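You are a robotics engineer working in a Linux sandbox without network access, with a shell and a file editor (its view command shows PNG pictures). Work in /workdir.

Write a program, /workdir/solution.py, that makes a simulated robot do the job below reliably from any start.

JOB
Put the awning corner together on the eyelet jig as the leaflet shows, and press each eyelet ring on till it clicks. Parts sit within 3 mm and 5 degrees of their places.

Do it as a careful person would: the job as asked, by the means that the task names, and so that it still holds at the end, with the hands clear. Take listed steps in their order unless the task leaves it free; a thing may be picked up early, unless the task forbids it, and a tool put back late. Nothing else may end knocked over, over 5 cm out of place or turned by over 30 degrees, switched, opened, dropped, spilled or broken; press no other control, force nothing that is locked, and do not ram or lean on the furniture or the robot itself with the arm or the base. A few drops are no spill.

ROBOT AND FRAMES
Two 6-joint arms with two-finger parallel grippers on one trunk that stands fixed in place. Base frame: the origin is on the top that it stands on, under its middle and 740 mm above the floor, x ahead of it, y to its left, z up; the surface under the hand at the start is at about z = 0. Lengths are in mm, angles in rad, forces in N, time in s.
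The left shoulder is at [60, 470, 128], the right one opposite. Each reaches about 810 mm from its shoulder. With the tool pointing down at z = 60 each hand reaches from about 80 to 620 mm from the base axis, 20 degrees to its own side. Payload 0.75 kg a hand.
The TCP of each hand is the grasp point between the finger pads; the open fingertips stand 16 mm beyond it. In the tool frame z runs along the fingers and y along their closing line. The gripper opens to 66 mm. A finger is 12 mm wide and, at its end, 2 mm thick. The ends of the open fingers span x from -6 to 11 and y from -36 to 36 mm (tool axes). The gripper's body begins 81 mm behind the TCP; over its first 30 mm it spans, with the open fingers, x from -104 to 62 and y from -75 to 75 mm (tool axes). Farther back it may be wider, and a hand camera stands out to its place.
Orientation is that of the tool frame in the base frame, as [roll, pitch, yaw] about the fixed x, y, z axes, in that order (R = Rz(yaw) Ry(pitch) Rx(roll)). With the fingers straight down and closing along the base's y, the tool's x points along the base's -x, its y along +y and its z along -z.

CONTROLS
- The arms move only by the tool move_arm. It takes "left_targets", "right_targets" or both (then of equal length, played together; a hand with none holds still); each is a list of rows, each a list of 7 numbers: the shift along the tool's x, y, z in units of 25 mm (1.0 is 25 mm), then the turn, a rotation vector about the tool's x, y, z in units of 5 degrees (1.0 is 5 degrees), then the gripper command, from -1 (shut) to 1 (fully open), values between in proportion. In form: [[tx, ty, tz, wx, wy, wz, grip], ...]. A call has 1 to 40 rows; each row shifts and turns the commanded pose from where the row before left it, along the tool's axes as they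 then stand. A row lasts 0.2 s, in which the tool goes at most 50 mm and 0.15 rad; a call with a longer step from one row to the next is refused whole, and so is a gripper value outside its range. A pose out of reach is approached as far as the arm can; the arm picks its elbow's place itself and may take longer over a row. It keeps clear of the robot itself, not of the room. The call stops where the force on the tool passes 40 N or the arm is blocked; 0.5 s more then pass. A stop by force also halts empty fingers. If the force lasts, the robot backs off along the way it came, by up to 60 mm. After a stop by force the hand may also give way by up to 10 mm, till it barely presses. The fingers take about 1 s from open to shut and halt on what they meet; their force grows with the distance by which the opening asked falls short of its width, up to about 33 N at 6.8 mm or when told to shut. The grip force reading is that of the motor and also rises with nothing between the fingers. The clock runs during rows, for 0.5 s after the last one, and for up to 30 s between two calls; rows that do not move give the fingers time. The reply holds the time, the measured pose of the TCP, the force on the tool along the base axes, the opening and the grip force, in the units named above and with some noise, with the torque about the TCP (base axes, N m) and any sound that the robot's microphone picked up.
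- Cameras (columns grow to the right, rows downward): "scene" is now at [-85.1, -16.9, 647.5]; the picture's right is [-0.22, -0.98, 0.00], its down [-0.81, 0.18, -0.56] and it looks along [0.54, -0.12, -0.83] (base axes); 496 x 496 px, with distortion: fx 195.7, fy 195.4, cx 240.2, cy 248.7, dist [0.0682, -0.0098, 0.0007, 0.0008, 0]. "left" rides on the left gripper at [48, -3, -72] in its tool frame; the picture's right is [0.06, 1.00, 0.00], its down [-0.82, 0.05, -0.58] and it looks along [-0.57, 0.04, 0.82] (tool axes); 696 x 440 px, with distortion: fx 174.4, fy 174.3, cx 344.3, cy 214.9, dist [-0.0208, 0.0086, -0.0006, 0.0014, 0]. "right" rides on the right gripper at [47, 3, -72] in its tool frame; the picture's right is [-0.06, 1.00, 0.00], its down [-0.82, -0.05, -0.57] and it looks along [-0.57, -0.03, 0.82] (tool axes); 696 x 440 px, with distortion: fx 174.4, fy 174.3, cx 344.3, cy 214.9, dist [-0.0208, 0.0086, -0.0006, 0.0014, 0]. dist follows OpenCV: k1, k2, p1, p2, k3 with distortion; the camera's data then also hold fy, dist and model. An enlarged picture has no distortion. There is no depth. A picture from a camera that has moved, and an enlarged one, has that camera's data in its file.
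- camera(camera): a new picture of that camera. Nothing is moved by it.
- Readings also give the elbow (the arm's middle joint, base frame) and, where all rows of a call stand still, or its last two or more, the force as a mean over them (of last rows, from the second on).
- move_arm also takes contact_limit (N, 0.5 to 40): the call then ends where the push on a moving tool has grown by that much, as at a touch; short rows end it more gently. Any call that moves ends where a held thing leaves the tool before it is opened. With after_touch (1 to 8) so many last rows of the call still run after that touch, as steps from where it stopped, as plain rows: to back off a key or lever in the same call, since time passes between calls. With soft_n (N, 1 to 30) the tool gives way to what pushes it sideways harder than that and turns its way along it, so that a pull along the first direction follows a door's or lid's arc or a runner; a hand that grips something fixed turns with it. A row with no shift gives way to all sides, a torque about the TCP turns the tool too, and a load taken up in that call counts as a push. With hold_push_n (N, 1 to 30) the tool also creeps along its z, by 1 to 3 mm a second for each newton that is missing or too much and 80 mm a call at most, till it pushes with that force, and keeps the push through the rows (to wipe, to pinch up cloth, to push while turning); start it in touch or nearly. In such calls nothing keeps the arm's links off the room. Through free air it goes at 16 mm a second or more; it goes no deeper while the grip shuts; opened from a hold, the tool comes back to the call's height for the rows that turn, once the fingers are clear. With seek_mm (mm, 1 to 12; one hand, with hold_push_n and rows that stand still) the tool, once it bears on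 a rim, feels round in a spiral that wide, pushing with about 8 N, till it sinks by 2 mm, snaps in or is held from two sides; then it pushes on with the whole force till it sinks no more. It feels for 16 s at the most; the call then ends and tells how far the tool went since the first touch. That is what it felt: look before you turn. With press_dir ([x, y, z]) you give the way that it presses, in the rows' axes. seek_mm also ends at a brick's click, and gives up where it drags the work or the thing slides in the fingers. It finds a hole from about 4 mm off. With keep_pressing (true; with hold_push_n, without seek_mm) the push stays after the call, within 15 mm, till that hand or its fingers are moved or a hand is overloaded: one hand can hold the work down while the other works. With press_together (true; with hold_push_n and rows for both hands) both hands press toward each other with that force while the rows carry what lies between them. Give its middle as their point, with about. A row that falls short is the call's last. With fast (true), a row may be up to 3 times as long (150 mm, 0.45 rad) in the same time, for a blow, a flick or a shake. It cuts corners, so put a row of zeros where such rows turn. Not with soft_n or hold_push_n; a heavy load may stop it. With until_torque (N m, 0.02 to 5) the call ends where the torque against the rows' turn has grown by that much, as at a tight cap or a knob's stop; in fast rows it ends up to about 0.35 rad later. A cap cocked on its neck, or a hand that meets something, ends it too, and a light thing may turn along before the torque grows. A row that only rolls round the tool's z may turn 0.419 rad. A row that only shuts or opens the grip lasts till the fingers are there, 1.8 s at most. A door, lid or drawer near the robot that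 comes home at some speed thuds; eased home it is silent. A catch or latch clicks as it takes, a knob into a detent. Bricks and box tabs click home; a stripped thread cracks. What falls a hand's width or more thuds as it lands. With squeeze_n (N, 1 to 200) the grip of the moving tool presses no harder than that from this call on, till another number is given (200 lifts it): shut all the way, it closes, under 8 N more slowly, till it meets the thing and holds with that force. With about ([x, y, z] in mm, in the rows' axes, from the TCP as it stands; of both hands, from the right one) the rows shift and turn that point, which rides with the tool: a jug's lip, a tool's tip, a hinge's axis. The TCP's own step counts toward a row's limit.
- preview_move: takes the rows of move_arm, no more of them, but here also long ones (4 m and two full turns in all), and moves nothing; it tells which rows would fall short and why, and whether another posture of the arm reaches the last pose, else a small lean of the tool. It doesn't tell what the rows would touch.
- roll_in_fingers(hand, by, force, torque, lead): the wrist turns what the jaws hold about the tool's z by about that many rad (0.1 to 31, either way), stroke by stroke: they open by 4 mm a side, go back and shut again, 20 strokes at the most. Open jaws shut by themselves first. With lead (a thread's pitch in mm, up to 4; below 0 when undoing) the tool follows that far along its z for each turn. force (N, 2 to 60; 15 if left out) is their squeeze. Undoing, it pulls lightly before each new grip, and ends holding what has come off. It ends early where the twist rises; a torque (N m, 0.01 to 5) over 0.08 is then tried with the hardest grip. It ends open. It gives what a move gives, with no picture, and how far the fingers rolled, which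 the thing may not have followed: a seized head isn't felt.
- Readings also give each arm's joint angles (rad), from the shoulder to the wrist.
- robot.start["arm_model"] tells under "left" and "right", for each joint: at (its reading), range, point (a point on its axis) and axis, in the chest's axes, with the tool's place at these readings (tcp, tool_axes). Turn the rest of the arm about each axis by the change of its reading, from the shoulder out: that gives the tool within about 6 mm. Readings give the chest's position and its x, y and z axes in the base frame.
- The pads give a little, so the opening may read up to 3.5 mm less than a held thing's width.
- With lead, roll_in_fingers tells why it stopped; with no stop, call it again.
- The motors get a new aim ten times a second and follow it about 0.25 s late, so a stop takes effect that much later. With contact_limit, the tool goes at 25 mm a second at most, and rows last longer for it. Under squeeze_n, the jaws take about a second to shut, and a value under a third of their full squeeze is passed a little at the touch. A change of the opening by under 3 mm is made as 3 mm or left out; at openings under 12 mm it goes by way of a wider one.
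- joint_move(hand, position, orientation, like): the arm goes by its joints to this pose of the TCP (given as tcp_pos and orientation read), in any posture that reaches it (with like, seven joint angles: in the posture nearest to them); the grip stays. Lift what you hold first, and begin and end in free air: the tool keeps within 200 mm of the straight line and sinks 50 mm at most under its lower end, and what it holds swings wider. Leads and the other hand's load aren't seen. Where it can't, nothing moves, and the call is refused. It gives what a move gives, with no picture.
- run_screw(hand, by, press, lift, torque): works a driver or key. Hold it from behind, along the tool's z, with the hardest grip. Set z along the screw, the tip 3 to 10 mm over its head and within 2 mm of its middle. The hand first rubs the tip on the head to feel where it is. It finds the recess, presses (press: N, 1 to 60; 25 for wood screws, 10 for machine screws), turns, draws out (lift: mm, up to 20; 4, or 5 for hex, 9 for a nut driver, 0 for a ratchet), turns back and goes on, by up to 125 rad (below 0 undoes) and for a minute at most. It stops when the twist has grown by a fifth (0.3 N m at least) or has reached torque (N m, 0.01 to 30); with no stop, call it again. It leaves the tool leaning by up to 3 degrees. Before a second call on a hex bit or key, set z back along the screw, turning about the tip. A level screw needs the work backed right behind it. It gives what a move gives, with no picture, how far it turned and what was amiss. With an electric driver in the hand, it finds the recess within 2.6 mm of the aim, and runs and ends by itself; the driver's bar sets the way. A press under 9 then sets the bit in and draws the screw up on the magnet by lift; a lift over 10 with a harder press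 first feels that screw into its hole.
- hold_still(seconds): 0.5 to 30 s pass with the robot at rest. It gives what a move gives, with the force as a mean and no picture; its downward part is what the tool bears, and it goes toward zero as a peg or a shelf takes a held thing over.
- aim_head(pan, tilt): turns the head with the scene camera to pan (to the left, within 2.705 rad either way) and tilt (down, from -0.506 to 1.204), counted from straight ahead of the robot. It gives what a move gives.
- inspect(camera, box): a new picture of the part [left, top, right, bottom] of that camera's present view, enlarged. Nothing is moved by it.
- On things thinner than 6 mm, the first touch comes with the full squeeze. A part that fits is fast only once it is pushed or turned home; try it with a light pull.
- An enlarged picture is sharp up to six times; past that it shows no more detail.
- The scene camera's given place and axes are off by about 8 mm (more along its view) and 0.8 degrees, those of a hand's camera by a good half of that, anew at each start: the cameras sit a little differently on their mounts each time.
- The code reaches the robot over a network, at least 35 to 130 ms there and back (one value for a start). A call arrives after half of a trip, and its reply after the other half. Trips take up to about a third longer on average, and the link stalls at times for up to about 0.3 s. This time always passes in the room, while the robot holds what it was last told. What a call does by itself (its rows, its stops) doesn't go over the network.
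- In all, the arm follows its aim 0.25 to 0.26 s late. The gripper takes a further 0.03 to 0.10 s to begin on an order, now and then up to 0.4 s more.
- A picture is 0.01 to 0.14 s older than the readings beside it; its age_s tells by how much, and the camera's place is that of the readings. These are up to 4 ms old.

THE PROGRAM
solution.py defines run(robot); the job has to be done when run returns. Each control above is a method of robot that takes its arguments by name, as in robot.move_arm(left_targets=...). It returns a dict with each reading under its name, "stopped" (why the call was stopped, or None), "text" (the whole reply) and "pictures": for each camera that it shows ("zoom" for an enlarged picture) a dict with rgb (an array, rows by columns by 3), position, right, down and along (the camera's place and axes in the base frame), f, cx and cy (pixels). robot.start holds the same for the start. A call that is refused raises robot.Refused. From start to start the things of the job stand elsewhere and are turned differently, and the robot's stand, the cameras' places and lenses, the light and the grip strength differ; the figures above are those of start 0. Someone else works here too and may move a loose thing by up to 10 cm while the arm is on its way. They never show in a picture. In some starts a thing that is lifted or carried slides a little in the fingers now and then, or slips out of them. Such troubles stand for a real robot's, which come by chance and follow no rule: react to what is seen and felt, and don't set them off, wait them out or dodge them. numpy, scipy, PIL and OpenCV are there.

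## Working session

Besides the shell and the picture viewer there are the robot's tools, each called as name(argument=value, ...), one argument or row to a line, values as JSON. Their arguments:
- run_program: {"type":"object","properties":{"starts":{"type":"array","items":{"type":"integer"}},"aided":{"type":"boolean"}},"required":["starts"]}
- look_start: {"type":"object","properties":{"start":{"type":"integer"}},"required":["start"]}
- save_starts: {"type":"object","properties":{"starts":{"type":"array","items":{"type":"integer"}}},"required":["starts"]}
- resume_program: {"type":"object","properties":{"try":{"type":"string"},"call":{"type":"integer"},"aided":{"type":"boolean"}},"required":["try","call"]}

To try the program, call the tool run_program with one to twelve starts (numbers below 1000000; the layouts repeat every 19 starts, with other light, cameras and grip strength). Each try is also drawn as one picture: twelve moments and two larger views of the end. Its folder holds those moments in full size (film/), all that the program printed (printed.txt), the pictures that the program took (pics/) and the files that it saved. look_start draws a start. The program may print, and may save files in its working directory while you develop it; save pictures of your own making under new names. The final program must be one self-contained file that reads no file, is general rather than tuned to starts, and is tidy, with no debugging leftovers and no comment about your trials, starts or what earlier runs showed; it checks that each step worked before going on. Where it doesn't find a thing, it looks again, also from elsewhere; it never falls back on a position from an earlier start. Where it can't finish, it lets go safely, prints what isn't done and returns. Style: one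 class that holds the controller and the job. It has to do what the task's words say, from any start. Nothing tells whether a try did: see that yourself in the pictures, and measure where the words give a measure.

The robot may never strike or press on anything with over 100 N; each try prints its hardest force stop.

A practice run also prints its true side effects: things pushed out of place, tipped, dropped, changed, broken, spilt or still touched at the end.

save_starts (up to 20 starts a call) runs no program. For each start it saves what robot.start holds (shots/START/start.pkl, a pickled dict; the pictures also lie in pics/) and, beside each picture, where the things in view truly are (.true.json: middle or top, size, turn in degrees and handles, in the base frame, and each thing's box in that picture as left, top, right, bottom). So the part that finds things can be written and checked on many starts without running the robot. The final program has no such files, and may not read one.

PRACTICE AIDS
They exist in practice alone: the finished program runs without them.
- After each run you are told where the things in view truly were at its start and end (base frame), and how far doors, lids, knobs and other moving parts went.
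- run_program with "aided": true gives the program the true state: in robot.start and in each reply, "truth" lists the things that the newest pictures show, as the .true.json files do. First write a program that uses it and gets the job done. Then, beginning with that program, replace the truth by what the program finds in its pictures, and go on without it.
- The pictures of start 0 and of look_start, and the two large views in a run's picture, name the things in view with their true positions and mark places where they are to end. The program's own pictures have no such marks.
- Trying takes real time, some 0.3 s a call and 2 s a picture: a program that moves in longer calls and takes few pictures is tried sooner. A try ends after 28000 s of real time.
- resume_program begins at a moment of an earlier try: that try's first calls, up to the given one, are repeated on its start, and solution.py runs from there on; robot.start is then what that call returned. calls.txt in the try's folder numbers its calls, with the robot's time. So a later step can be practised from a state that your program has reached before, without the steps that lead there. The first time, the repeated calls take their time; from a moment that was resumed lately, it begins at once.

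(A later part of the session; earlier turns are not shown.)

```bash
cd /workdir; ls; wc -l dev/core.py; sed -n 1,420p dev/core.py
```

```text
dev
pics
runs
shots
solution.py
start0
1572 dev/core.py
"""Assembles the awning corner on the eyelet jig: barrels, canvas, leather, rings.

Poses are 4 x 4 matrices in the base frame, in mm. A hand's frame is the tool's, moved to the
middle of the fingertips. A part's frame lies under it, at its axis or its corner hole.
"""
from itertools import permutations, product
from types import SimpleNamespace as Record

import cv2
import numpy as np
from numpy.linalg import inv, norm
from scipy.spatial.transform import Rotation

# Robot
JOINTS = [0, 1, 3, 4, 5, 6]
FINGERTIPS = np.array([2.85, 0, 16.5])
FULL_GAP = 66
PLAY = np.array([4.4, 2.1, 2.6, 1.6, 1.8, 4.8]) / 1000      # half the friction band of an unloaded joint
STIFFNESS = np.array([43, 265, 227, 10, 37, 10]) * 1000.    # N mm per rad
MOST_STRETCH, MOST_ROLL, LEAST_ELBOW = 590, 2.6, .36
DOWN = np.diag([-1., 1, -1])
HAND_BODY = np.array([[x, side * y, -97] for x, y in ((-107, 0), (-107, 40), (-50, 75), (0, 75), (45, 75), (60, 30))
                      for side in (1, -1)], float)
POLE, POLE_RADIUS = np.array([-15, 0]), 40
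LEAFLET_LEAN = .34

# Jig and parts, the latter in the leaflet's order
NEEDED = {'barrel': 3, 'canvas': 1, 'leather': 1, 'ring': 3}
PITCH = 110
POSTS = np.array([[0, 0, 0], [PITCH, 0, 0], [0, -PITCH, 0]], float)
MIDDLE = np.array([PITCH / 2, -PITCH / 2, 0])
BOARD = (-39.5, 149.5, -149.5, 39.5)
LABEL = (77.4, 92.8, -137.2, -40.8)
BOARD_TOP, ANVIL_TOP, PIN_TOP, TUBE_TOP = 18, 30, 41.2, 47.2
FLANGE, RING_HEIGHT, SHEET, BATTEN, BATTEN_HALF_WIDTH = 2.5, 8, 3, 14, 12
RIM, TUBE, BORE, HOLE = 22, 13, 10.9, 14
HALF_WIDTH = {'canvas': 28, 'leather': 26}
SEAT = {'barrel': ANVIL_TOP, 'canvas': ANVIL_TOP + FLANGE, 'leather': ANVIL_TOP + FLANGE + SHEET,
        'ring': ANVIL_TOP + FLANGE + 2 * SHEET}
ENTRY = {kind: (PIN_TOP if kind == 'barrel' else TUBE_TOP) - seat for kind, seat in SEAT.items()}

# Grasps
WIDTH = {'barrel': 2 * TUBE, 'canvas': 56, 'leather': 52, 'ring': 2 * RIM}
OPENING = {'barrel': 46, 'canvas': FULL_GAP, 'leather': FULL_GAP, 'ring': 60}
SQUEEZE = {'barrel': 20, 'canvas': 20, 'leather': 20, 'ring': 200}
TIP_HEIGHT = {'barrel': 5.5, 'canvas': -5.5, 'leather': -5, 'ring': 2.3}
SHEET_GRIP = 41
LEANS = np.radians([0, 10, 20])
PECKS = [(0, 0), (0, 0), (1.8, 0), (-1.8, 0), (0, 1.8), (0, -1.8)]
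THREADING = 6.5
MOST_SETBACKS, MOST_HUNTS = 16, 3

# Fallen parts: height of the rim's middle, radius and height of the corners from there, tilts at rest and in righting
PIVOT = {'barrel': 1.25, 'ring': 3}
PROFILE = {'barrel': [(RIM, -1.25), (RIM, 1.25), (12, 16)], 'ring': [(RIM, -3), (RIM, 3.2), (19, 5)]}
FALLEN = {'barrel': (180, 124, 50), 'ring': (180, 90, 65, 40)}
RIGHTING = {'barrel': (180, 124, 55), 'ring': (180, 90, 45)}

# Colours as the logarithm of their ratio to the table's, and how colour changes across an edge
COLOURS = {'table': (0, 0, 0), 'shade': (-.35, -.36, -.38), 'canvas': (-.37, -.49, -.88),
           'leather': (.05, -.45, -1), 'wood': (.25, -.04, -.5), 'dark': (-1.15, -1.2, -1.22),
           'white': (.35, .23, .1)}
ANY, BRIGHTER, DARKER = (0, 0, 0), (.4, .4, .4), (-.4, -.4, -.4)
BLUER, REDDER = (-.7, 0, .7), (.9, .3, 0)
CELL = 2
MAP_X, MAP_Y = np.arange(-90, 620, CELL), np.arange(-660, 660, CELL)


def turn(vector):
    return cv2.Rodrigues(np.array(vector, float))[0]


def turn_of(matrix):
    return Rotation.from_matrix(matrix[:3, :3]).as_rotvec()


def pose(place=(0, 0, 0), axes=np.eye(3)):
    matrix = np.eye(4)
    matrix[:3, :3], matrix[:3, 3] = axes, place
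    return matrix


def twist(six):
    return pose(six[:3], turn(six[3:]))


def twist_of(matrix):
    return np.r_[matrix[:3, 3], turn_of(matrix)]


def level(place, yaw=0.):
    return pose(place, turn([0, 0, yaw]))


def yaw_of(matrix):
    return np.arctan2(matrix[1, 0], matrix[0, 0])


def apply(matrix, points):
    return np.asarray(points) @ matrix[:3, :3].T + matrix[:3, 3]


def raised(matrix, height):
    return pose([0, 0, height]) @ matrix


def tilt_of(matrix):
    return np.arccos(np.clip(matrix[2, 2], -1, 1))


def leaning(lean):
    """A hand that points down and leans along x, with its camera on the lower side."""
    return pose(axes=turn([0, -lean, 0]) @ DOWN)


def part(kind, place, lie=0):
    """A loose part; lie is by how many degrees it has fallen over, and its frame then stays level."""
    return Record(kind=kind, pose=place, lie=lie)


def pivot_of(kind, lie):
    """A level frame at the middle of the rim of a round part that rests at this tilt."""
    angle = np.radians(lie)
    return pose([0, 0, max(radius * np.sin(angle) - height * np.cos(angle) for radius, height in PROFILE[kind])])


def lying(kind, lie):
    """The axes of a round part that has fallen over, at the middle of its rim, in its level frame."""
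    return pivot_of(kind, lie) @ twist([0, 0, 0, 0, -np.radians(lie), 0])


def project(view, points):
    """Pixels of points that are given in the camera's frame."""
    return points[..., :2] / np.maximum(points[..., 2:], 1) * view.f + view.centre


def sample(image, pixels):
    blocks = np.array_split(pixels.astype(np.float32), 1 + len(pixels) // 30000)
    return np.concatenate([cv2.remap(image, block, None, cv2.INTER_LINEAR, borderMode=cv2.BORDER_REPLICATE)
                           for block in blocks])


def segment(start, end, change, count):
    """Edge rows: point, direction, and the change of colour toward the direction's right."""
    start, end = np.array(start, float), np.array(end, float)
    points = start + np.outer((np.arange(count) + .5) / count, end - start)
    return np.c_[points, np.tile(np.r_[(end - start) / norm(end - start), change], (count, 1))]


def circle(centre, radius, height, change, count=40):
    """Edge rows of a level circle; the change of colour counts outward."""
    angle = (np.arange(count) + .5) * 2 * np.pi / count
    cos, sin = np.cos(angle), np.sin(angle)
    return np.c_[centre[0] + radius * cos, centre[1] + radius * sin, height + 0 * cos,
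                 -sin, cos, 0 * cos, np.tile(change, (count, 1))]


def outline(corners, height, change, margin=0., spacing=5):
    """Edge rows of a level polygon that runs anticlockwise, less a margin at the corners."""
    rows = []
    for start, end in zip(corners, np.roll(corners, -1, 0)):
        length = norm(end - start)
        inset = (end - start) * margin / length
        rows.append(segment([*(start + inset), height], [*(end - inset), height], change,
                            max(3, int((length - 2 * margin) / spacing))))
    return np.vstack(rows)


def rectangle(x0, x1, y0, y1):
    return np.array([[x0, y0], [x1, y0], [x1, y1], [x0, y1]])


def corner_shape(half):
    far = PITCH + half
    return np.array([[-half, half], [-half, -far], [half, -far], [half, -half], [far, -half],
                     [far, half]], float)


def box_distance(points, x0, x1, y0, y1):
    x, y = points[..., 0], points[..., 1]
    dx, dy = np.maximum(x0 - x, x - x1), np.maximum(y0 - y, y - y1)
    return np.hypot(np.maximum(dx, 0), np.maximum(dy, 0)) + np.minimum(np.maximum(dx, dy), 0)


def corner_distance(points, half):
    return np.minimum(box_distance(points, -half, PITCH + half, -half, half),
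                      box_distance(points, -half, half, -PITCH - half, half))


def wall_shown(edges, eye):
    """How wide the wall under each level edge shows, per mm of its height; its outside is on the right."""
    return ((eye[0] - edges[:, 0]) * edges[:, 4] - (eye[1] - edges[:, 1]) * edges[:, 3]) / (eye[2] - edges[:, 2])


def facing(edges, eye):
    return wall_shown(edges, eye) > 0


def sight_line(edges, eye, height):
    """Where the lines from the edges to the eye pass the given height."""
    points = edges[:, :3]
    return points + (eye - points) * ((height - points[:, 2]) / (eye[2] - points[:, 2]))[:, None]


def unhidden(edges, eye, centre, radius, bottom, top):
    """The edges that an upright cylinder does not hide."""
    seen = np.ones(len(edges), bool)
    for height in np.linspace(bottom, top, 4):
        away = norm(sight_line(edges, eye, height)[:, :2] - centre[:2], axis=1)
        seen &= (edges[:, 2] > height - .1) | (away > radius)
    return edges[seen]


def silhouette(eye, bodies, change, overlap=False):
    """Edge rows around all of some convex round bodies, or their overlap; a body lists radii with heights."""
    across = np.linalg.svd(eye[None])[2][1:]
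    across[0] *= np.sign(np.cross(*across) @ eye)

    def flat(points):
        return np.float32(points @ across.T / (1 - points @ eye / (eye @ eye))[:, None])

    hulls, rows = [], []
    for body in bodies:
        points = np.vstack([circle((0, 0), radius, height, ANY)[:, :3] for radius, height in body])
        order = cv2.convexHull(flat(points), returnPoints=False).ravel()
        hulls.append(points[np.r_[order, order[0]]])
    for hull in hulls:
        lengths = np.r_[0, norm(np.diff(flat(hull), axis=0), axis=1).cumsum()]
        stops = np.arange(0, lengths[-1], 1.6)
        points, ahead = (np.transpose([np.interp(at, lengths, axis) for axis in hull.T]) for at in (stops, stops + .2))
        others = [flat(other) for other in hulls if other is not hull]
        shown = [all(cv2.pointPolygonTest(other, point, True) * (1 if overlap else -1) > .5 for other in others)
                 for point in flat(points).tolist()]
        rows.append(np.c_[points, (ahead - points) * 5, 0 * points + change][shown])
    return np.vstack(rows)


class AwningCorner:
    """The controller of both arms and the job that they do."""

    def __init__(self, robot):
        self.robot = robot
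        self.reading = robot.start
        self.arms = [self.describe_arm(name) for name in ('left', 'right')]
        self.scene = self.jig = self.jig_from_head = self.leaflet = self.lost = None
        self.doubt = np.diag(np.r_[([.045] * 6 + [1.5] * 3 + [.008] * 3) * 2, 12, 12, .03] ** 2)
        self.loose, self.not_found, self.battens = [], [], {}
        self.tried, self.failed = [], []
        self.placed = {kind: set() for kind in NEEDED}
        self.clicks = self.vain_hunts = 0

    # ---------------------------------------------------------------- kinematics

    def describe_arm(self, name):
        model = self.robot.start['arm_model'][name]
        chest = pose(self.reading['chest position'], np.transpose(self.reading['chest axes']))
        axes = np.array(model['axis'])[JOINTS] @ chest[:3, :3].T
        tool_axes = Rotation.from_matrix(np.transpose(model['tool_axes'])).as_matrix()
        arm = Record(name=name, axes=axes / norm(axes, axis=1)[:, None],
                     points=apply(chest, np.array(model['point'])[JOINTS]),
                     home=np.array(model['at'])[JOINTS], limits=np.array(model['range'])[JOINTS],
                     hand=chest @ pose(model['tcp'], tool_axes) @ pose(FINGERTIPS),
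                     error=np.zeros(12), bias=np.zeros(6), command=None, grip=1., held=None,
                     lens=self.view_of(self.robot.start['pictures'][name]), mount=np.eye(4),
                     parked=False, adrift=False, calibrated=False)
        arm.side = np.sign(arm.points[0, 1])
        arm.wrist = apply(inv(arm.hand), arm.points[4])
        arm.camera = inv(self.read_pose(arm)) @ arm.lens.pose
        return arm

    @staticmethod
    def forward(arm, joints):
        """The hand's pose and its Jacobian."""
        chain, axes, points = np.eye(4), [], []
        for axis, point, angle in zip(arm.axes, arm.points, joints - arm.home):
            axes.append(chain[:3, :3] @ axis)
            points.append(apply(chain, point))
            step = turn(axis * angle)
            chain = chain @ pose(point - step @ point, step)
        hand = chain @ arm.hand
        return hand, np.vstack([np.cross(axes, hand[:3, 3] - points).T, np.transpose(axes)])

    def inverse(self, arm, goal, joints):
        for _ in range(40):
            hand, jacobian = self.forward(arm, joints)
            miss = np.r_[goal[:3, 3] - hand[:3, 3], turn_of(goal @ inv(hand))]
            step = np.linalg.lstsq(jacobian, miss, rcond=None)[0]
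            joints = joints + step / max(1, np.abs(step).max() / .3)
            if np.abs(step).max() < 1e-5:
                return joints
        return None

    def read_pose(self, arm):
        axes = Rotation.from_euler('xyz', self.reading[arm.name + '_orientation']).as_matrix()
        return pose(self.reading[arm.name + '_tcp_pos'], axes) @ pose(FINGERTIPS)

    def joints(self, arm):
        rough = np.array(self.reading[arm.name + '_joint angles'])[JOINTS]
        fine = self.inverse(arm, self.read_pose(arm), rough)
        return rough if fine is None else fine

    def true_pose(self, arm, joints=None, error=None):
        """Where the hand truly is, given the errors of the joints' zeros and of the hand's seat."""
        joints = self.joints(arm) if joints is None else joints
        error = arm.error if error is None else error
        return self.forward(arm, joints + error[:6])[0] @ twist(error[6:])

    @staticmethod
    def posture(arm, hand):
        """Roughly the waist's and the wrist's turn, and how far the wrist is from the shoulder."""
        out = apply(hand, arm.wrist) - arm.points[1]
        waist = np.arctan2(out[1], out[0])
        return waist, (yaw_of(hand @ pose(axes=DOWN)) - waist + np.pi) % (2 * np.pi) - np.pi, norm(out)

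    def joints_for(self, arm, goal):
        """The readings at which the hand truly has this pose, or None if it is out of reach."""
        waist, roll, _ = self.posture(arm, goal)
        seed = np.array([-arm.side * waist, .2, 1.2, 0, 1.7, roll * np.sign(arm.axes[5, 2])])
        joints = self.inverse(arm, goal @ inv(twist(arm.error[6:])), seed)
        if joints is None:
            return None
        joints = joints - arm.error[:6]
        within = (joints > arm.limits[:, 0] + .06) & (joints < arm.limits[:, 1] - .06)
        return joints if within.all() and joints[2] > LEAST_ELBOW else None

    def off_base(self, arm, hand):
        """How much farther from the arm's base the hand is than it has to be."""
        askew = 150 * abs(self.posture(arm, hand)[1]) + 400 * tilt_of(hand @ pose(axes=DOWN))
        return norm(hand[:2, 3] - arm.points[0, :2]) - 135 - min(80, askew)

    def reaches(self, arm, hand):
        """Whether the arm takes a pose with ease."""
        _, roll, stretch = self.posture(arm, hand)
        return abs(roll) < MOST_ROLL and stretch < MOST_STRETCH and self.off_base(arm, hand) > 0

    def within_reach(self, arm, goal):
        """The pose, drawn toward the arm's shoulder as far as is needed to reach it with ease."""
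        inward = np.r_[arm.points[0, :2] - goal[:2, 3], 0]
        for back in range(0, 400, 10):
            near = pose(inward / norm(inward) * back) @ goal
            if self.posture(arm, near)[2] < MOST_STRETCH:
                return near
        raise RuntimeError('a pose is out of reach')

    # ---------------------------------------------------------------- room to move

    def crowding(self, arm, hand):
        """The cost of the hand, or a sheet in it, coming near the pole, the arm's base or the leaflet."""
        body = apply(hand, HAND_BODY)
        if arm.held and arm.held.kind in HALF_WIDTH:
            edge = outline(corner_shape(HALF_WIDTH[arm.held.kind] + 5), 0, ANY, spacing=20)[:, :3]
            body = np.vstack([body, apply(hand @ arm.held.pose, edge)])
        room = norm(body[:, :2] - POLE, axis=1) - POLE_RADIUS
        if self.leaflet:
            face = self.leaflet.foot + LEAFLET_LEAN * body[:, 2]
            room = np.minimum(room, np.max([face - body[:, 0], self.leaflet.low - body[:, 1],
                                            body[:, 1] - self.leaflet.high], 0))
        return max(0, 45 - room.min(), -2 * self.off_base(arm, hand)) ** 2 / 50

    def roomy(self, arm, goal):
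        """The pose within reach, shifted sideways if the hand has no room there."""
        shifts = sorted(product(range(-90, 91, 30), repeat=2), key=norm)
        hands = [self.within_reach(arm, pose([*shift, 0]) @ goal) for shift in shifts]
        return min(hands, key=lambda hand: max(30, self.crowding(arm, hand)))

    def sweep(self, arm, start, end):
        """Roughly the poses that the hand passes between two others."""
        swing = sum(self.posture(arm, end)[:2]) - sum(self.posture(arm, start)[:2])
        count = int(max(norm(end[:3, 3] - start[:3, 3]) / 40, abs(swing) / .3)) + 2
        return [(1 - share) * pose(start[:3, 3], turn([0, 0, share * swing]) @ start[:3, :3])
                + share * pose(end[:3, 3], turn([0, 0, (share - 1) * swing]) @ end[:3, :3])
                for share in np.linspace(0, 1, count)]

    def route(self, arm, start, end):
        """The way between two poses: straight, or by a place where the hand has room to turn."""
        def crowding_along(way):
            return [self.crowding(arm, hand) for leg in zip(way, way[1:]) for hand in self.sweep(arm, *leg)]

        def cost(way):
            crowding, places = crowding_along(way), np.array(way)[:, :3, 3]
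            return max(crowding) + np.mean(crowding) + norm(np.diff(places, axis=0), axis=1).sum() / 100

        ways, straight = [[start, end]], crowding_along([start, end])
        if max(straight) < max(straight[0], straight[-1]) + 2:
            return ways[0]
        for share, x, y in product((0, .5, 1), (-120, -60, 0, 60, 120), (-80, 0, 80)):
            place = (1 - share) * start[:3, 3] + share * end[:3, 3] + [x, y, 0]
            turning = [pose(place, hand[:3, :3]) for hand in (start, end)]
            if all(self.reaches(arm, hand) for hand in turning):
                ways.append([start, *turning, end])
        return min(ways, key=cost)

    # ---------------------------------------------------------------- motion

    def call(self, control, **arguments):
        reply = getattr(self.robot, control)(**arguments)
        if 'left_tcp_pos' in reply:
            self.reading = reply
        heard = ' '.join(line for line in reply['text'].splitlines() if line.startswith('heard'))
        self.clicks += 'snap' in heard or 'click' in heard
        return reply

    def gap(self, arm):
        return self.reading[arm.name + '_finger_gap']

    def anchor(self, arm):
        """Commands the present pose by the joints, which leaves the commanded pose known."""
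        joints = self.joints(arm) + self.hang(arm, self.joints(arm))[0]
        tool = self.forward(arm, joints)[0] @ pose(-FINGERTIPS)
        self.call('joint_move', hand=arm.name, position=tool[:3, 3].tolist(),
                  orientation=Rotation.from_matrix(tool[:3, :3]).as_euler('xyz').tolist(),
                  like=np.insert(joints, 2, 0).tolist())
        arm.command, arm.adrift = joints, False

    def send(self, arm, commands, rest=0, **options):
        """Plays commanded joint angles as rows; tells whether all of them ran."""
        rows, tool = [], self.forward(arm, arm.command)[0] @ pose(-FINGERTIPS)
        for joints in commands:
            goal = self.forward(arm, joints)[0] @ pose(-FINGERTIPS)
            step = twist_of(inv(tool) @ goal)
```

```bash
cd /workdir; sed -n 420,800p dev/core.py
```

```text
            step = twist_of(inv(tool) @ goal)
            count = int(max(norm(step[:3]) / 48, norm(step[3:]) / .145)) + 1
            for index in range(count):
                part = twist_of(inv(tool) @ goal) / (count - index)
                rows.append([*(part[:3] / 25), *(part[3:] / np.radians(5)), arm.grip])
                tool = tool @ twist(part)
            arm.command = joints
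        rows += [[0] * 6 + [arm.grip]] * rest
        for first in range(0, len(rows), 40):
            batch = np.array(rows[first:first + 40], float).tolist()
            reply = self.call('move_arm', **{arm.name + '_targets': batch}, **options)
            if reply['stopped'] or 'out of reach' in reply['text']:
                arm.command, arm.adrift = self.joints(arm), True
                return False
        return True

    def hang(self, arm, joints):
        """By how much the command has to lie off the joints for their load, and for their friction."""
        reach, forearm = np.abs(self.forward(arm, joints)[1][2, 1:3])
        sag = np.array([0, 2 - .0525 * reach + .014 * forearm, -2 - .03 * forearm, 0, 0, 0]) / 1000
        return sag + arm.bias, PLAY + .55 * np.abs(sag)

    def follow(self, arm, path, rest=0):
        """Leads the joints along a path, commanding each beyond its friction."""
        last = self.joints(arm)
        sag, play = self.hang(arm, last)
        lead = np.clip((arm.command - last - sag) / play, -1, 1)
        commands = []
        for joints in path:
            sag, play = self.hang(arm, joints)
            lead = np.clip(lead + (joints - last) / .0012, -1, 1)
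            commands.append(joints + sag + lead * play)
            last = joints
        arm.parked = False
        if not self.send(arm, commands, rest):
            raise RuntimeError(f'the {arm.name} arm was stopped')
        return lead

    def glide(self, arm, path, rest=1):
        """Follows a path through free air and learns from where it ends."""
        lead = self.follow(arm, path, rest)
        miss = np.clip(path[-1] - self.joints(arm), -.01, .01)
        arm.bias = np.clip(arm.bias + .3 * miss * (np.abs(lead) > .8), -.02, .02)

    def path(self, arm, goals, pace):
        """Joint angles along straight lines through true poses, a row's length apart."""
        path, start = [], self.joints(arm)
        for goal in goals:
            end = self.joints_for(arm, goal)
            if end is None:
                raise RuntimeError('a pose is out of reach')
            origin = self.true_pose(arm, start)[:3, 3]
            count = int(max(norm(goal[:3, 3] - origin) / pace, np.abs(end - start).max() / .13)) + 1
            for share in np.arange(1, count) / count:
                blend = start + share * (end - start)
                between = self.forward(arm, blend)[0]
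                between[:3, 3] += origin + share * (goal[:3, 3] - origin) - self.true_pose(arm, blend)[:3, 3]
                joints = self.inverse(arm, between, blend)
                path.append(blend if joints is None else joints)
            path.append(end)
            start = end
        return path

    def move(self, arm, *goals, pace=30, rest=1):
        self.glide(arm, self.path(arm, goals, pace), rest)

    def settle(self, arm, goal, across=.8, height=1.5):
        """Brings the fingertips onto a pose closely; the wrist takes out the last sideways miss."""
        for _ in range(7):
            joints = self.joints(arm)
            hand = self.true_pose(arm, joints)
            miss = np.r_[goal[:3, 3] - hand[:3, 3], turn_of(goal @ inv(hand))]
            if abs(miss[2]) > height or norm(miss[:2]) > 2.2 or norm(miss[3:5]) > .025:
                self.move(arm, goal, pace=12, rest=2)
            elif norm(miss[:2]) > across or abs(miss[5]) > .007:
                jacobian = self.forward(arm, joints + arm.error[:6])[1]
                joints[3:] += .8 * np.linalg.solve(jacobian[[0, 1, 5], 3:], miss[[0, 1, 5]])
                self.glide(arm, [joints], rest=2)
            else:
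                break

    def descend(self, arm, goal, pace, beyond=0.):
        """Goes down to a pose where it may touch something; tells how far above it the hand stays."""
        self.follow(arm, self.path(arm, [raised(goal, -beyond)], pace), rest=2)
        return self.true_pose(arm)[2, 3] - goal[2, 3]

    def rise(self, arm, height, pace=12):
        self.move(arm, self.within_reach(arm, raised(self.true_pose(arm), height)), pace=pace, rest=2)

    def travel(self, arm, goal, clear, pace=35):
        """Goes up, across at a clear height and down."""
        if arm.adrift:
            self.follow(arm, self.path(arm, [self.roomy(arm, raised(self.true_pose(arm), 30))], 20))
            self.anchor(arm)
        here = self.true_pose(arm)
        height = max(clear, min(here[2, 3], goal[2, 3]))
        ends = [self.within_reach(arm, raised(end, max(0, height - end[2, 3]))) for end in (here, goal)]
        way = [hand for hand in self.route(arm, *ends) if self.joints_for(arm, hand) is not None] + [goal]
        way = [hand for before, hand in zip([here] + way, way) if not np.allclose(before, hand)]
        self.move(arm, *(way or [goal]), pace=pace, rest=2)

    def park(self, arm):
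        if not arm.parked:
            self.travel(arm, pose([250, arm.points[0, 1], 240], DOWN), 110, pace=45)
            arm.parked = True

    def take_turn(self, arm):
        for other in self.arms:
            if other is not arm:
                self.park(other)

    def set_fingers(self, arm, gap, **options):
        arm.grip = 2 * gap / FULL_GAP - 1
        self.send(arm, [], rest=1, **options)
        self.send(arm, [], rest=2)

    # ---------------------------------------------------------------- pictures

    @staticmethod
    def view_of(picture):
        axes = Rotation.from_matrix(np.c_[picture['right'], picture['down'], picture['along']])
        rgb = picture['rgb']
        return Record(rgb=rgb, image=cv2.GaussianBlur(rgb.astype(np.float32), (0, 0), .8),
                      f=picture['f'], centre=np.array([picture['cx'], picture['cy']]),
                      pose=pose(picture['position'], axes.as_matrix()),
                      free=np.ones(rgb.shape[:2], np.uint8))

    def enlarge(self, camera, lens, points):
        """An undistorted picture that holds these points of the camera's frame."""
        size = np.array(lens.rgb.shape[1::-1])
        pixels = np.clip(project(lens, points), 0, size)
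        low, high = pixels.min(0), pixels.max(0)
        span = size * np.clip(((high - low) / size).max(), 1 / 6, .9)
        corner = np.clip((low + high - span) / 2, 0, size - span)
        box = np.round(np.r_[corner, corner + span]).astype(int).tolist()
        return self.view_of(self.call('inspect', camera=camera, box=box)['pictures']['zoom'])

    def look(self, arm, points):
        """A hand camera's picture of points of the base frame, with the fingers masked out."""
        camera = arm.mount @ arm.camera
        view = self.enlarge(arm.name, arm.lens, apply(inv(self.true_pose(arm) @ camera), points))
        view.arm, view.joints = arm, self.joints(arm)
        refined = self.inverse(arm, view.pose @ inv(arm.camera), view.joints)
        view.joints = view.joints if refined is None else refined
        view.pose = self.true_pose(arm, view.joints) @ camera
        half = self.gap(arm) / 2
        finger = np.array([[6, half - 1, 1], [-6, half - 1, 1], [-19, half - 1, -80], [-19, 400, -80],
                           [21, 400, -42], [21, half + 22, -42], [6, half + 3, 1]])
        for side in (1, -1):
            self.mask(view, apply(inv(camera), finger * [1, side, 1]))
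        return view

    @staticmethod
    def tinted(view, sheet):
        """The picture redrawn dark wherever it has the colour of the sheet that lies about there."""
        leg = np.array([[along, across, SHEET] for along in range(24, 90, 8) for across in (-14, 0, 14)])
        pixels = project(view, apply(inv(view.pose) @ sheet, np.vstack([leg, leg @ turn([0, 0, np.pi / 2])])))
        colours = cv2.GaussianBlur(np.log(np.float32(view.rgb) + 8), (0, 0), .5)
        miss = colours - np.median(sample(colours, pixels[None])[0], 0)
        grey = miss.mean(-1, keepdims=True)
        away = np.sqrt(((miss - grey) ** 2).sum(-1, keepdims=True) + .03 * grey ** 2)
        image = cv2.GaussianBlur(np.repeat(100 + 140 * np.tanh(away / .5), 3, -1), (0, 0), .6)
        return Record(**{**vars(view), 'image': image})

    @staticmethod
    def mask(view, points):
        cv2.fillPoly(view.free, [np.round(project(view, points)).astype(np.int32)], 0)

    # ---------------------------------------------------------------- edge models

    @staticmethod
    def finger_edges(gap):
        rows = []
        for side in (1, -1):
            y, flip = side * gap / 2, np.array(BRIGHTER) * side
            rows += [segment([3.5, y, 0], [-3.5, y, 0], flip, 8),
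                     segment([-5.23, y, -1.9], [-10.13, y, -31.8], flip, 14),
                     segment([13.7, y + side * 7.94, -31.8], [5.62, y + side * 2.26, -2.5], flip, 14)]
        return np.vstack(rows)

    @staticmethod
    def barrel_edges(eye):
        length = TUBE_TOP - ANVIL_TOP
        if eye[2] > 0:
            flange = unhidden(circle((0, 0), RIM, FLANGE, ANY, 60), eye, np.zeros(2), TUBE + .5, FLANGE, length)
            return np.vstack([flange, circle((0, 0), BORE, length, BRIGHTER)])
        end = circle((0, 0), TUBE, length, ANY, 60)
        end = end[~facing(end, eye) & (norm(sight_line(end, eye, 0)[:, :2], axis=1) > RIM + 2)]
        return np.vstack([circle((0, 0), RIM, 0, ANY, 60), circle((0, 0), BORE, 0, BRIGHTER), end])

    @staticmethod
    def side_edges(kind, eye):
        """The edges of a round part that lies on its side or leans."""
        if kind == 'ring':
            edges = silhouette(eye, [[(RIM, 0), (RIM, 6.2), (19, RING_HEIGHT)]], REDDER)
            hole = silhouette(eye, [[(13.3, 0)], [(13.3, RING_HEIGHT)]], np.negative(REDDER), overlap=True)
            return np.vstack([edges, hole]) if len(hole) > 26 else edges
        length = TUBE_TOP - ANVIL_TOP
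        edges = silhouette(eye, [[(RIM, 0), (RIM, FLANGE)], [(TUBE, FLANGE), (TUBE, length - .7)]], ANY)
        if abs(eye[2] - length / 2) < .35 * norm(eye):
            return edges
        return np.vstack([edges, circle((0, 0), BORE, length * (eye[2] > 0), ANY, 28)])

    @staticmethod
    def ring_outline(eye):
        outer = circle((0, 0), RIM, 6.2, REDDER, 60)
        outer[facing(outer, eye), 2] = 0
        return outer

    def ring_edges(self, eye):
        inner = circle((0, 0), 13.3, 1.3, np.negative(REDDER))
        inner[facing(inner, eye), 2] = RING_HEIGHT
        return np.vstack([self.ring_outline(eye), inner])

    @staticmethod
    def sheet_edges(kind, eye):
        """The edges of a sheet in a tinted picture, less those whose wall shows."""
        holes = np.vstack([circle(post, HOLE, SHEET, BRIGHTER, 32) for post in POSTS])
        holes[:, 3:6] *= -1
        edges = np.vstack([outline(corner_shape(HALF_WIDTH[kind]), SHEET, BRIGHTER, margin=15), holes])
        walls = wall_shown(edges, eye)
        edges[walls > 0, 2] = SHEET / 2
        return edges[walls < .25]

    def post_edges(self, centre, eye, with_barrel):
        if not with_barrel:
            foot = circle(centre, 10.1, ANVIL_TOP, ANY, 24)
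            base = unhidden(circle(centre, 22.5, ANVIL_TOP, (0, 0, -1)), eye, centre, 10, ANVIL_TOP, PIN_TOP)
            return np.vstack([circle(centre, 8, PIN_TOP, ANY, 24), foot[facing(foot, eye)], base])
        if self.placed['canvas']:
            around = circle(centre, TUBE, TUBE_TOP - 2, DARKER, 24)
            around = around[wall_shown(around, eye) < .05]
        else:
            around = unhidden(circle(centre, RIM, SEAT['canvas'], (0, 0, -1)), eye, centre, TUBE + .5,
                              SEAT['canvas'], TUBE_TOP)
        return np.vstack([circle(centre, BORE, TUBE_TOP, BRIGHTER), around])

    def jig_edges(self, eye):
        board = outline(rectangle(*BOARD), BOARD_TOP, BLUER, margin=4, spacing=6)
        flat = np.vstack([board[~facing(board, eye)],
                          outline(rectangle(*LABEL), BOARD_TOP, (0, 0, -1), margin=1, spacing=4)])
        for post in POSTS:
            flat = unhidden(flat, eye, post, 23.5, BOARD_TOP, ANVIL_TOP + FLANGE)
            flat = unhidden(flat, eye, post, TUBE + 1, ANVIL_TOP, TUBE_TOP)
        if self.placed['canvas']:
            flat = flat[corner_distance(sight_line(flat, eye, SEAT['leather']), 28) > 4]
        return np.vstack([flat] + [self.post_edges(post, eye, index in self.placed['barrel'])
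                                   for index, post in enumerate(POSTS)])

    def edges_of(self, kind, lie=0):
        """The edges of a part as a function of the place from which it is seen."""
        if kind in HALF_WIDTH:
            return lambda eye: self.sheet_edges(kind, eye)
        own = lying(kind, lie) @ pose([0, 0, -PIVOT[kind]])

        def model(eye):
            eye = apply(inv(own), eye)
            if lie % 180:
                edges = self.side_edges(kind, eye)
            else:
                edges = self.ring_edges(eye) if kind == 'ring' else self.barrel_edges(eye)
                edges[:, 3:6] *= np.sign(eye[2])
            return np.c_[apply(own, edges[:, :3]), edges[:, 3:6] @ own[:3, :3].T, edges[:, 6:]]

        return model

    # ---------------------------------------------------------------- fitting

    @staticmethod
    def visible(view, model, thing):
        """The model's edges in sight, their pixels and normals, and their pixels per mm."""
        seen_from = inv(view.pose) @ thing
        edges = model(inv(seen_from)[:3, 3])
        points = apply(seen_from, edges[:, :3])
        pixels = project(view, points)
        size = np.array(view.free.shape[::-1])
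        column, row = np.clip(pixels, 0, size - 1).astype(int).T
        keep = (points[:, 2] > 15) & ((pixels > 3) & (pixels < size - 4)).all(1) & (view.free[row, column] > 0)
        along = project(view, points + .1 * edges[:, 3:6] @ seen_from[:3, :3].T) - pixels
        normals = along[:, ::-1] * [-1, 1] / (norm(along, axis=1)[:, None] + 1e-12)
        return edges[keep], pixels[keep], normals[keep], view.f / points[keep, 2]

    @staticmethod
    def contrast(difference, changes):
        plain = ~changes.any(-1)
        return np.where(plain, norm(difference, axis=-1) * .5, (difference * changes).sum(-1))

    def search(self, view, model, guess, span, step, rises=(0,), yaws=(0,)):
        """The pose on a grid around the guess at which the model's edges have the most contrast."""
        image = np.log(cv2.GaussianBlur(view.image, (0, 0), 1) + 20)
        grid = np.arange(-(span // step), span // step + 1) * step
        shifts = np.stack(np.meshgrid(grid, grid, rises), -1).reshape(-1, 3)
        best, found = -np.inf, guess
        for yaw in yaws:
            turned = guess @ level((0, 0, 0), yaw)
            edges, _, normals, scale = self.visible(view, model, turned)
            if len(edges) < 15:
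                continue
            pixels = project(view, apply(inv(view.pose) @ turned, edges[:, :3] + shifts[:, None]))
            reach = normals * np.maximum(.7 * step * scale, 1.5)[:, None]
            change = sample(image, pixels + reach) - sample(image, pixels - reach)
            score = np.clip(self.contrast(change, edges[:, 6:]), -.25, .25)
            score = (score * sample(view.free, pixels)).mean(1)
            if score.max() > best:
                best, found = score.max(), turned @ pose(shifts[score.argmax()])
        return found

    def nearest_edges(self, view, edges, pixels, normals, reach):
        """Along each normal, the offset and the strength of the best edge within reach."""
        steps = np.arange(-np.ceil(reach) - 1, np.ceil(reach) + 1.1, .5)
        across = pixels[:, None] + normals[:, None] * steps[:, None]
        along = (normals[:, ::-1] * [1, -1])[:, None]
        profile = sum(sample(view.image, across + along * side) for side in (-1.5, 0, 1.5)) / 3
        change = (profile[:, 2:] - profile[:, :-2]) / (profile.mean(1, keepdims=True) + 20)
        strength = self.contrast(change, edges[:, None, 6:])
        middle, steps = strength[:, 1:-1], steps[2:-2]
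        peaks = np.where((middle >= strength[:, :-2]) & (middle > strength[:, 2:]), middle, 0)
        best = (peaks * np.exp(-.8 * (steps / reach) ** 2)).argmax(1)
        before, peak, after = (strength[np.arange(len(best)), best + i] for i in range(3))
        fraction = np.clip(.5 * (before - after) / np.minimum(before - 2 * peak + after, -1e-9), -1, 1)
        return steps[best] + .5 * fraction, peaks[np.arange(len(best)), best]

    def fit(self, view, model, guess, spread, reaches=(2.5, 1.6, 1, .7, .7)):
        """Lays the model's edges onto the picture's; spread is how far the guess may be off.

        It tells which share of the edges agree: of all, and of those that run in the worst direction.
        """
        spread, change = np.array(spread, float), np.zeros(6)
        result = Record(pose=guess, share=0., worst=0., count=0, covariance=np.diag(spread ** 2))
        for reach in reaches:
            edges, pixels, normals, scale = self.visible(view, model, guess @ twist(change))
            if len(edges) < 15:
                return result
            reach = max(2.5 * reach / .7, reach * np.median(scale))
            offsets, strength = self.nearest_edges(view, edges, pixels, normals, reach)
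            found = pixels + normals * offsets[:, None]
            seen_from = inv(view.pose) @ guess

            def misses(six):
                return ((project(view, apply(seen_from @ twist(six), edges[:, :3])) - found) * normals).sum(1)

            for _ in range(3):
                miss = misses(change)
                slope = np.array([misses(change + nudge) - miss for nudge in np.eye(6) * 1e-4]).T / 1e-4
                weight = (strength > .015) / (1 + (miss / (.22 * reach)) ** 2) / (.35 * reach) ** 2
                normal = slope.T @ (slope * weight[:, None]) + np.diag(spread ** -2)
                change = change - np.linalg.solve(normal, slope.T @ (weight * miss) + change / spread ** 2)
        agree = (strength > .015) & (np.abs(misses(change)) < .35 * reach)
        shares = np.linalg.eigvals(np.linalg.pinv(normals.T @ normals) @ normals[agree].T @ normals[agree])
        return Record(pose=guess @ twist(change), share=agree.mean(), worst=shares.real.min(), count=agree.sum(),
                      covariance=inv(normal))

    # ---------------------------------------------------------------- calibration

    def calibrate_camera(self, arm):
        """Finds how the hand's camera sits, from the outline of the fingers."""
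        hand = self.true_pose(arm)
        view = self.look(arm, apply(hand, [[12, y, z] for y in (-48, 48) for z in (12, -30)]))
        view.free[:] = 1
        hand, edges = self.true_pose(arm, view.joints), self.finger_edges(self.gap(arm))
        guess = self.search(view, lambda eye: edges, hand, 14, 1.4, rises=np.arange(-14, 15, 2))
        fit = self.fit(view, lambda eye: edges, guess, [5, 5, 5, .006, .006, .006])
        if fit.share > .7:
            arm.mount = inv(fit.pose) @ hand @ arm.mount
        return fit.share > .7

    def learn(self, view, fit):
        """Refines both arms' errors and the jig's pose with a sighting of it; returns that sighting."""
        arm = view.arm
        in_hand = inv(self.true_pose(arm, view.joints)) @ fit.pose
        noise = fit.covariance + np.diag([.7, .7, .7, .004, .004, .004]) ** 2
        own = slice(0, 12) if arm is self.arms[0] else slice(12, 24)

        def misses(state):
            seen = self.true_pose(arm, view.joints, state[own]) @ in_hand
            return twist_of(inv(seen) @ level([*state[24:26], 0], state[26]))

        state = prior = np.r_[self.arms[0].error, self.arms[1].error, self.jig[:2, 3], yaw_of(self.jig)]
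        for _ in range(3):
            miss = misses(state)
            slope = np.array([misses(state + nudge) - miss for nudge in np.eye(27) * 1e-5]).T / 1e-5
```

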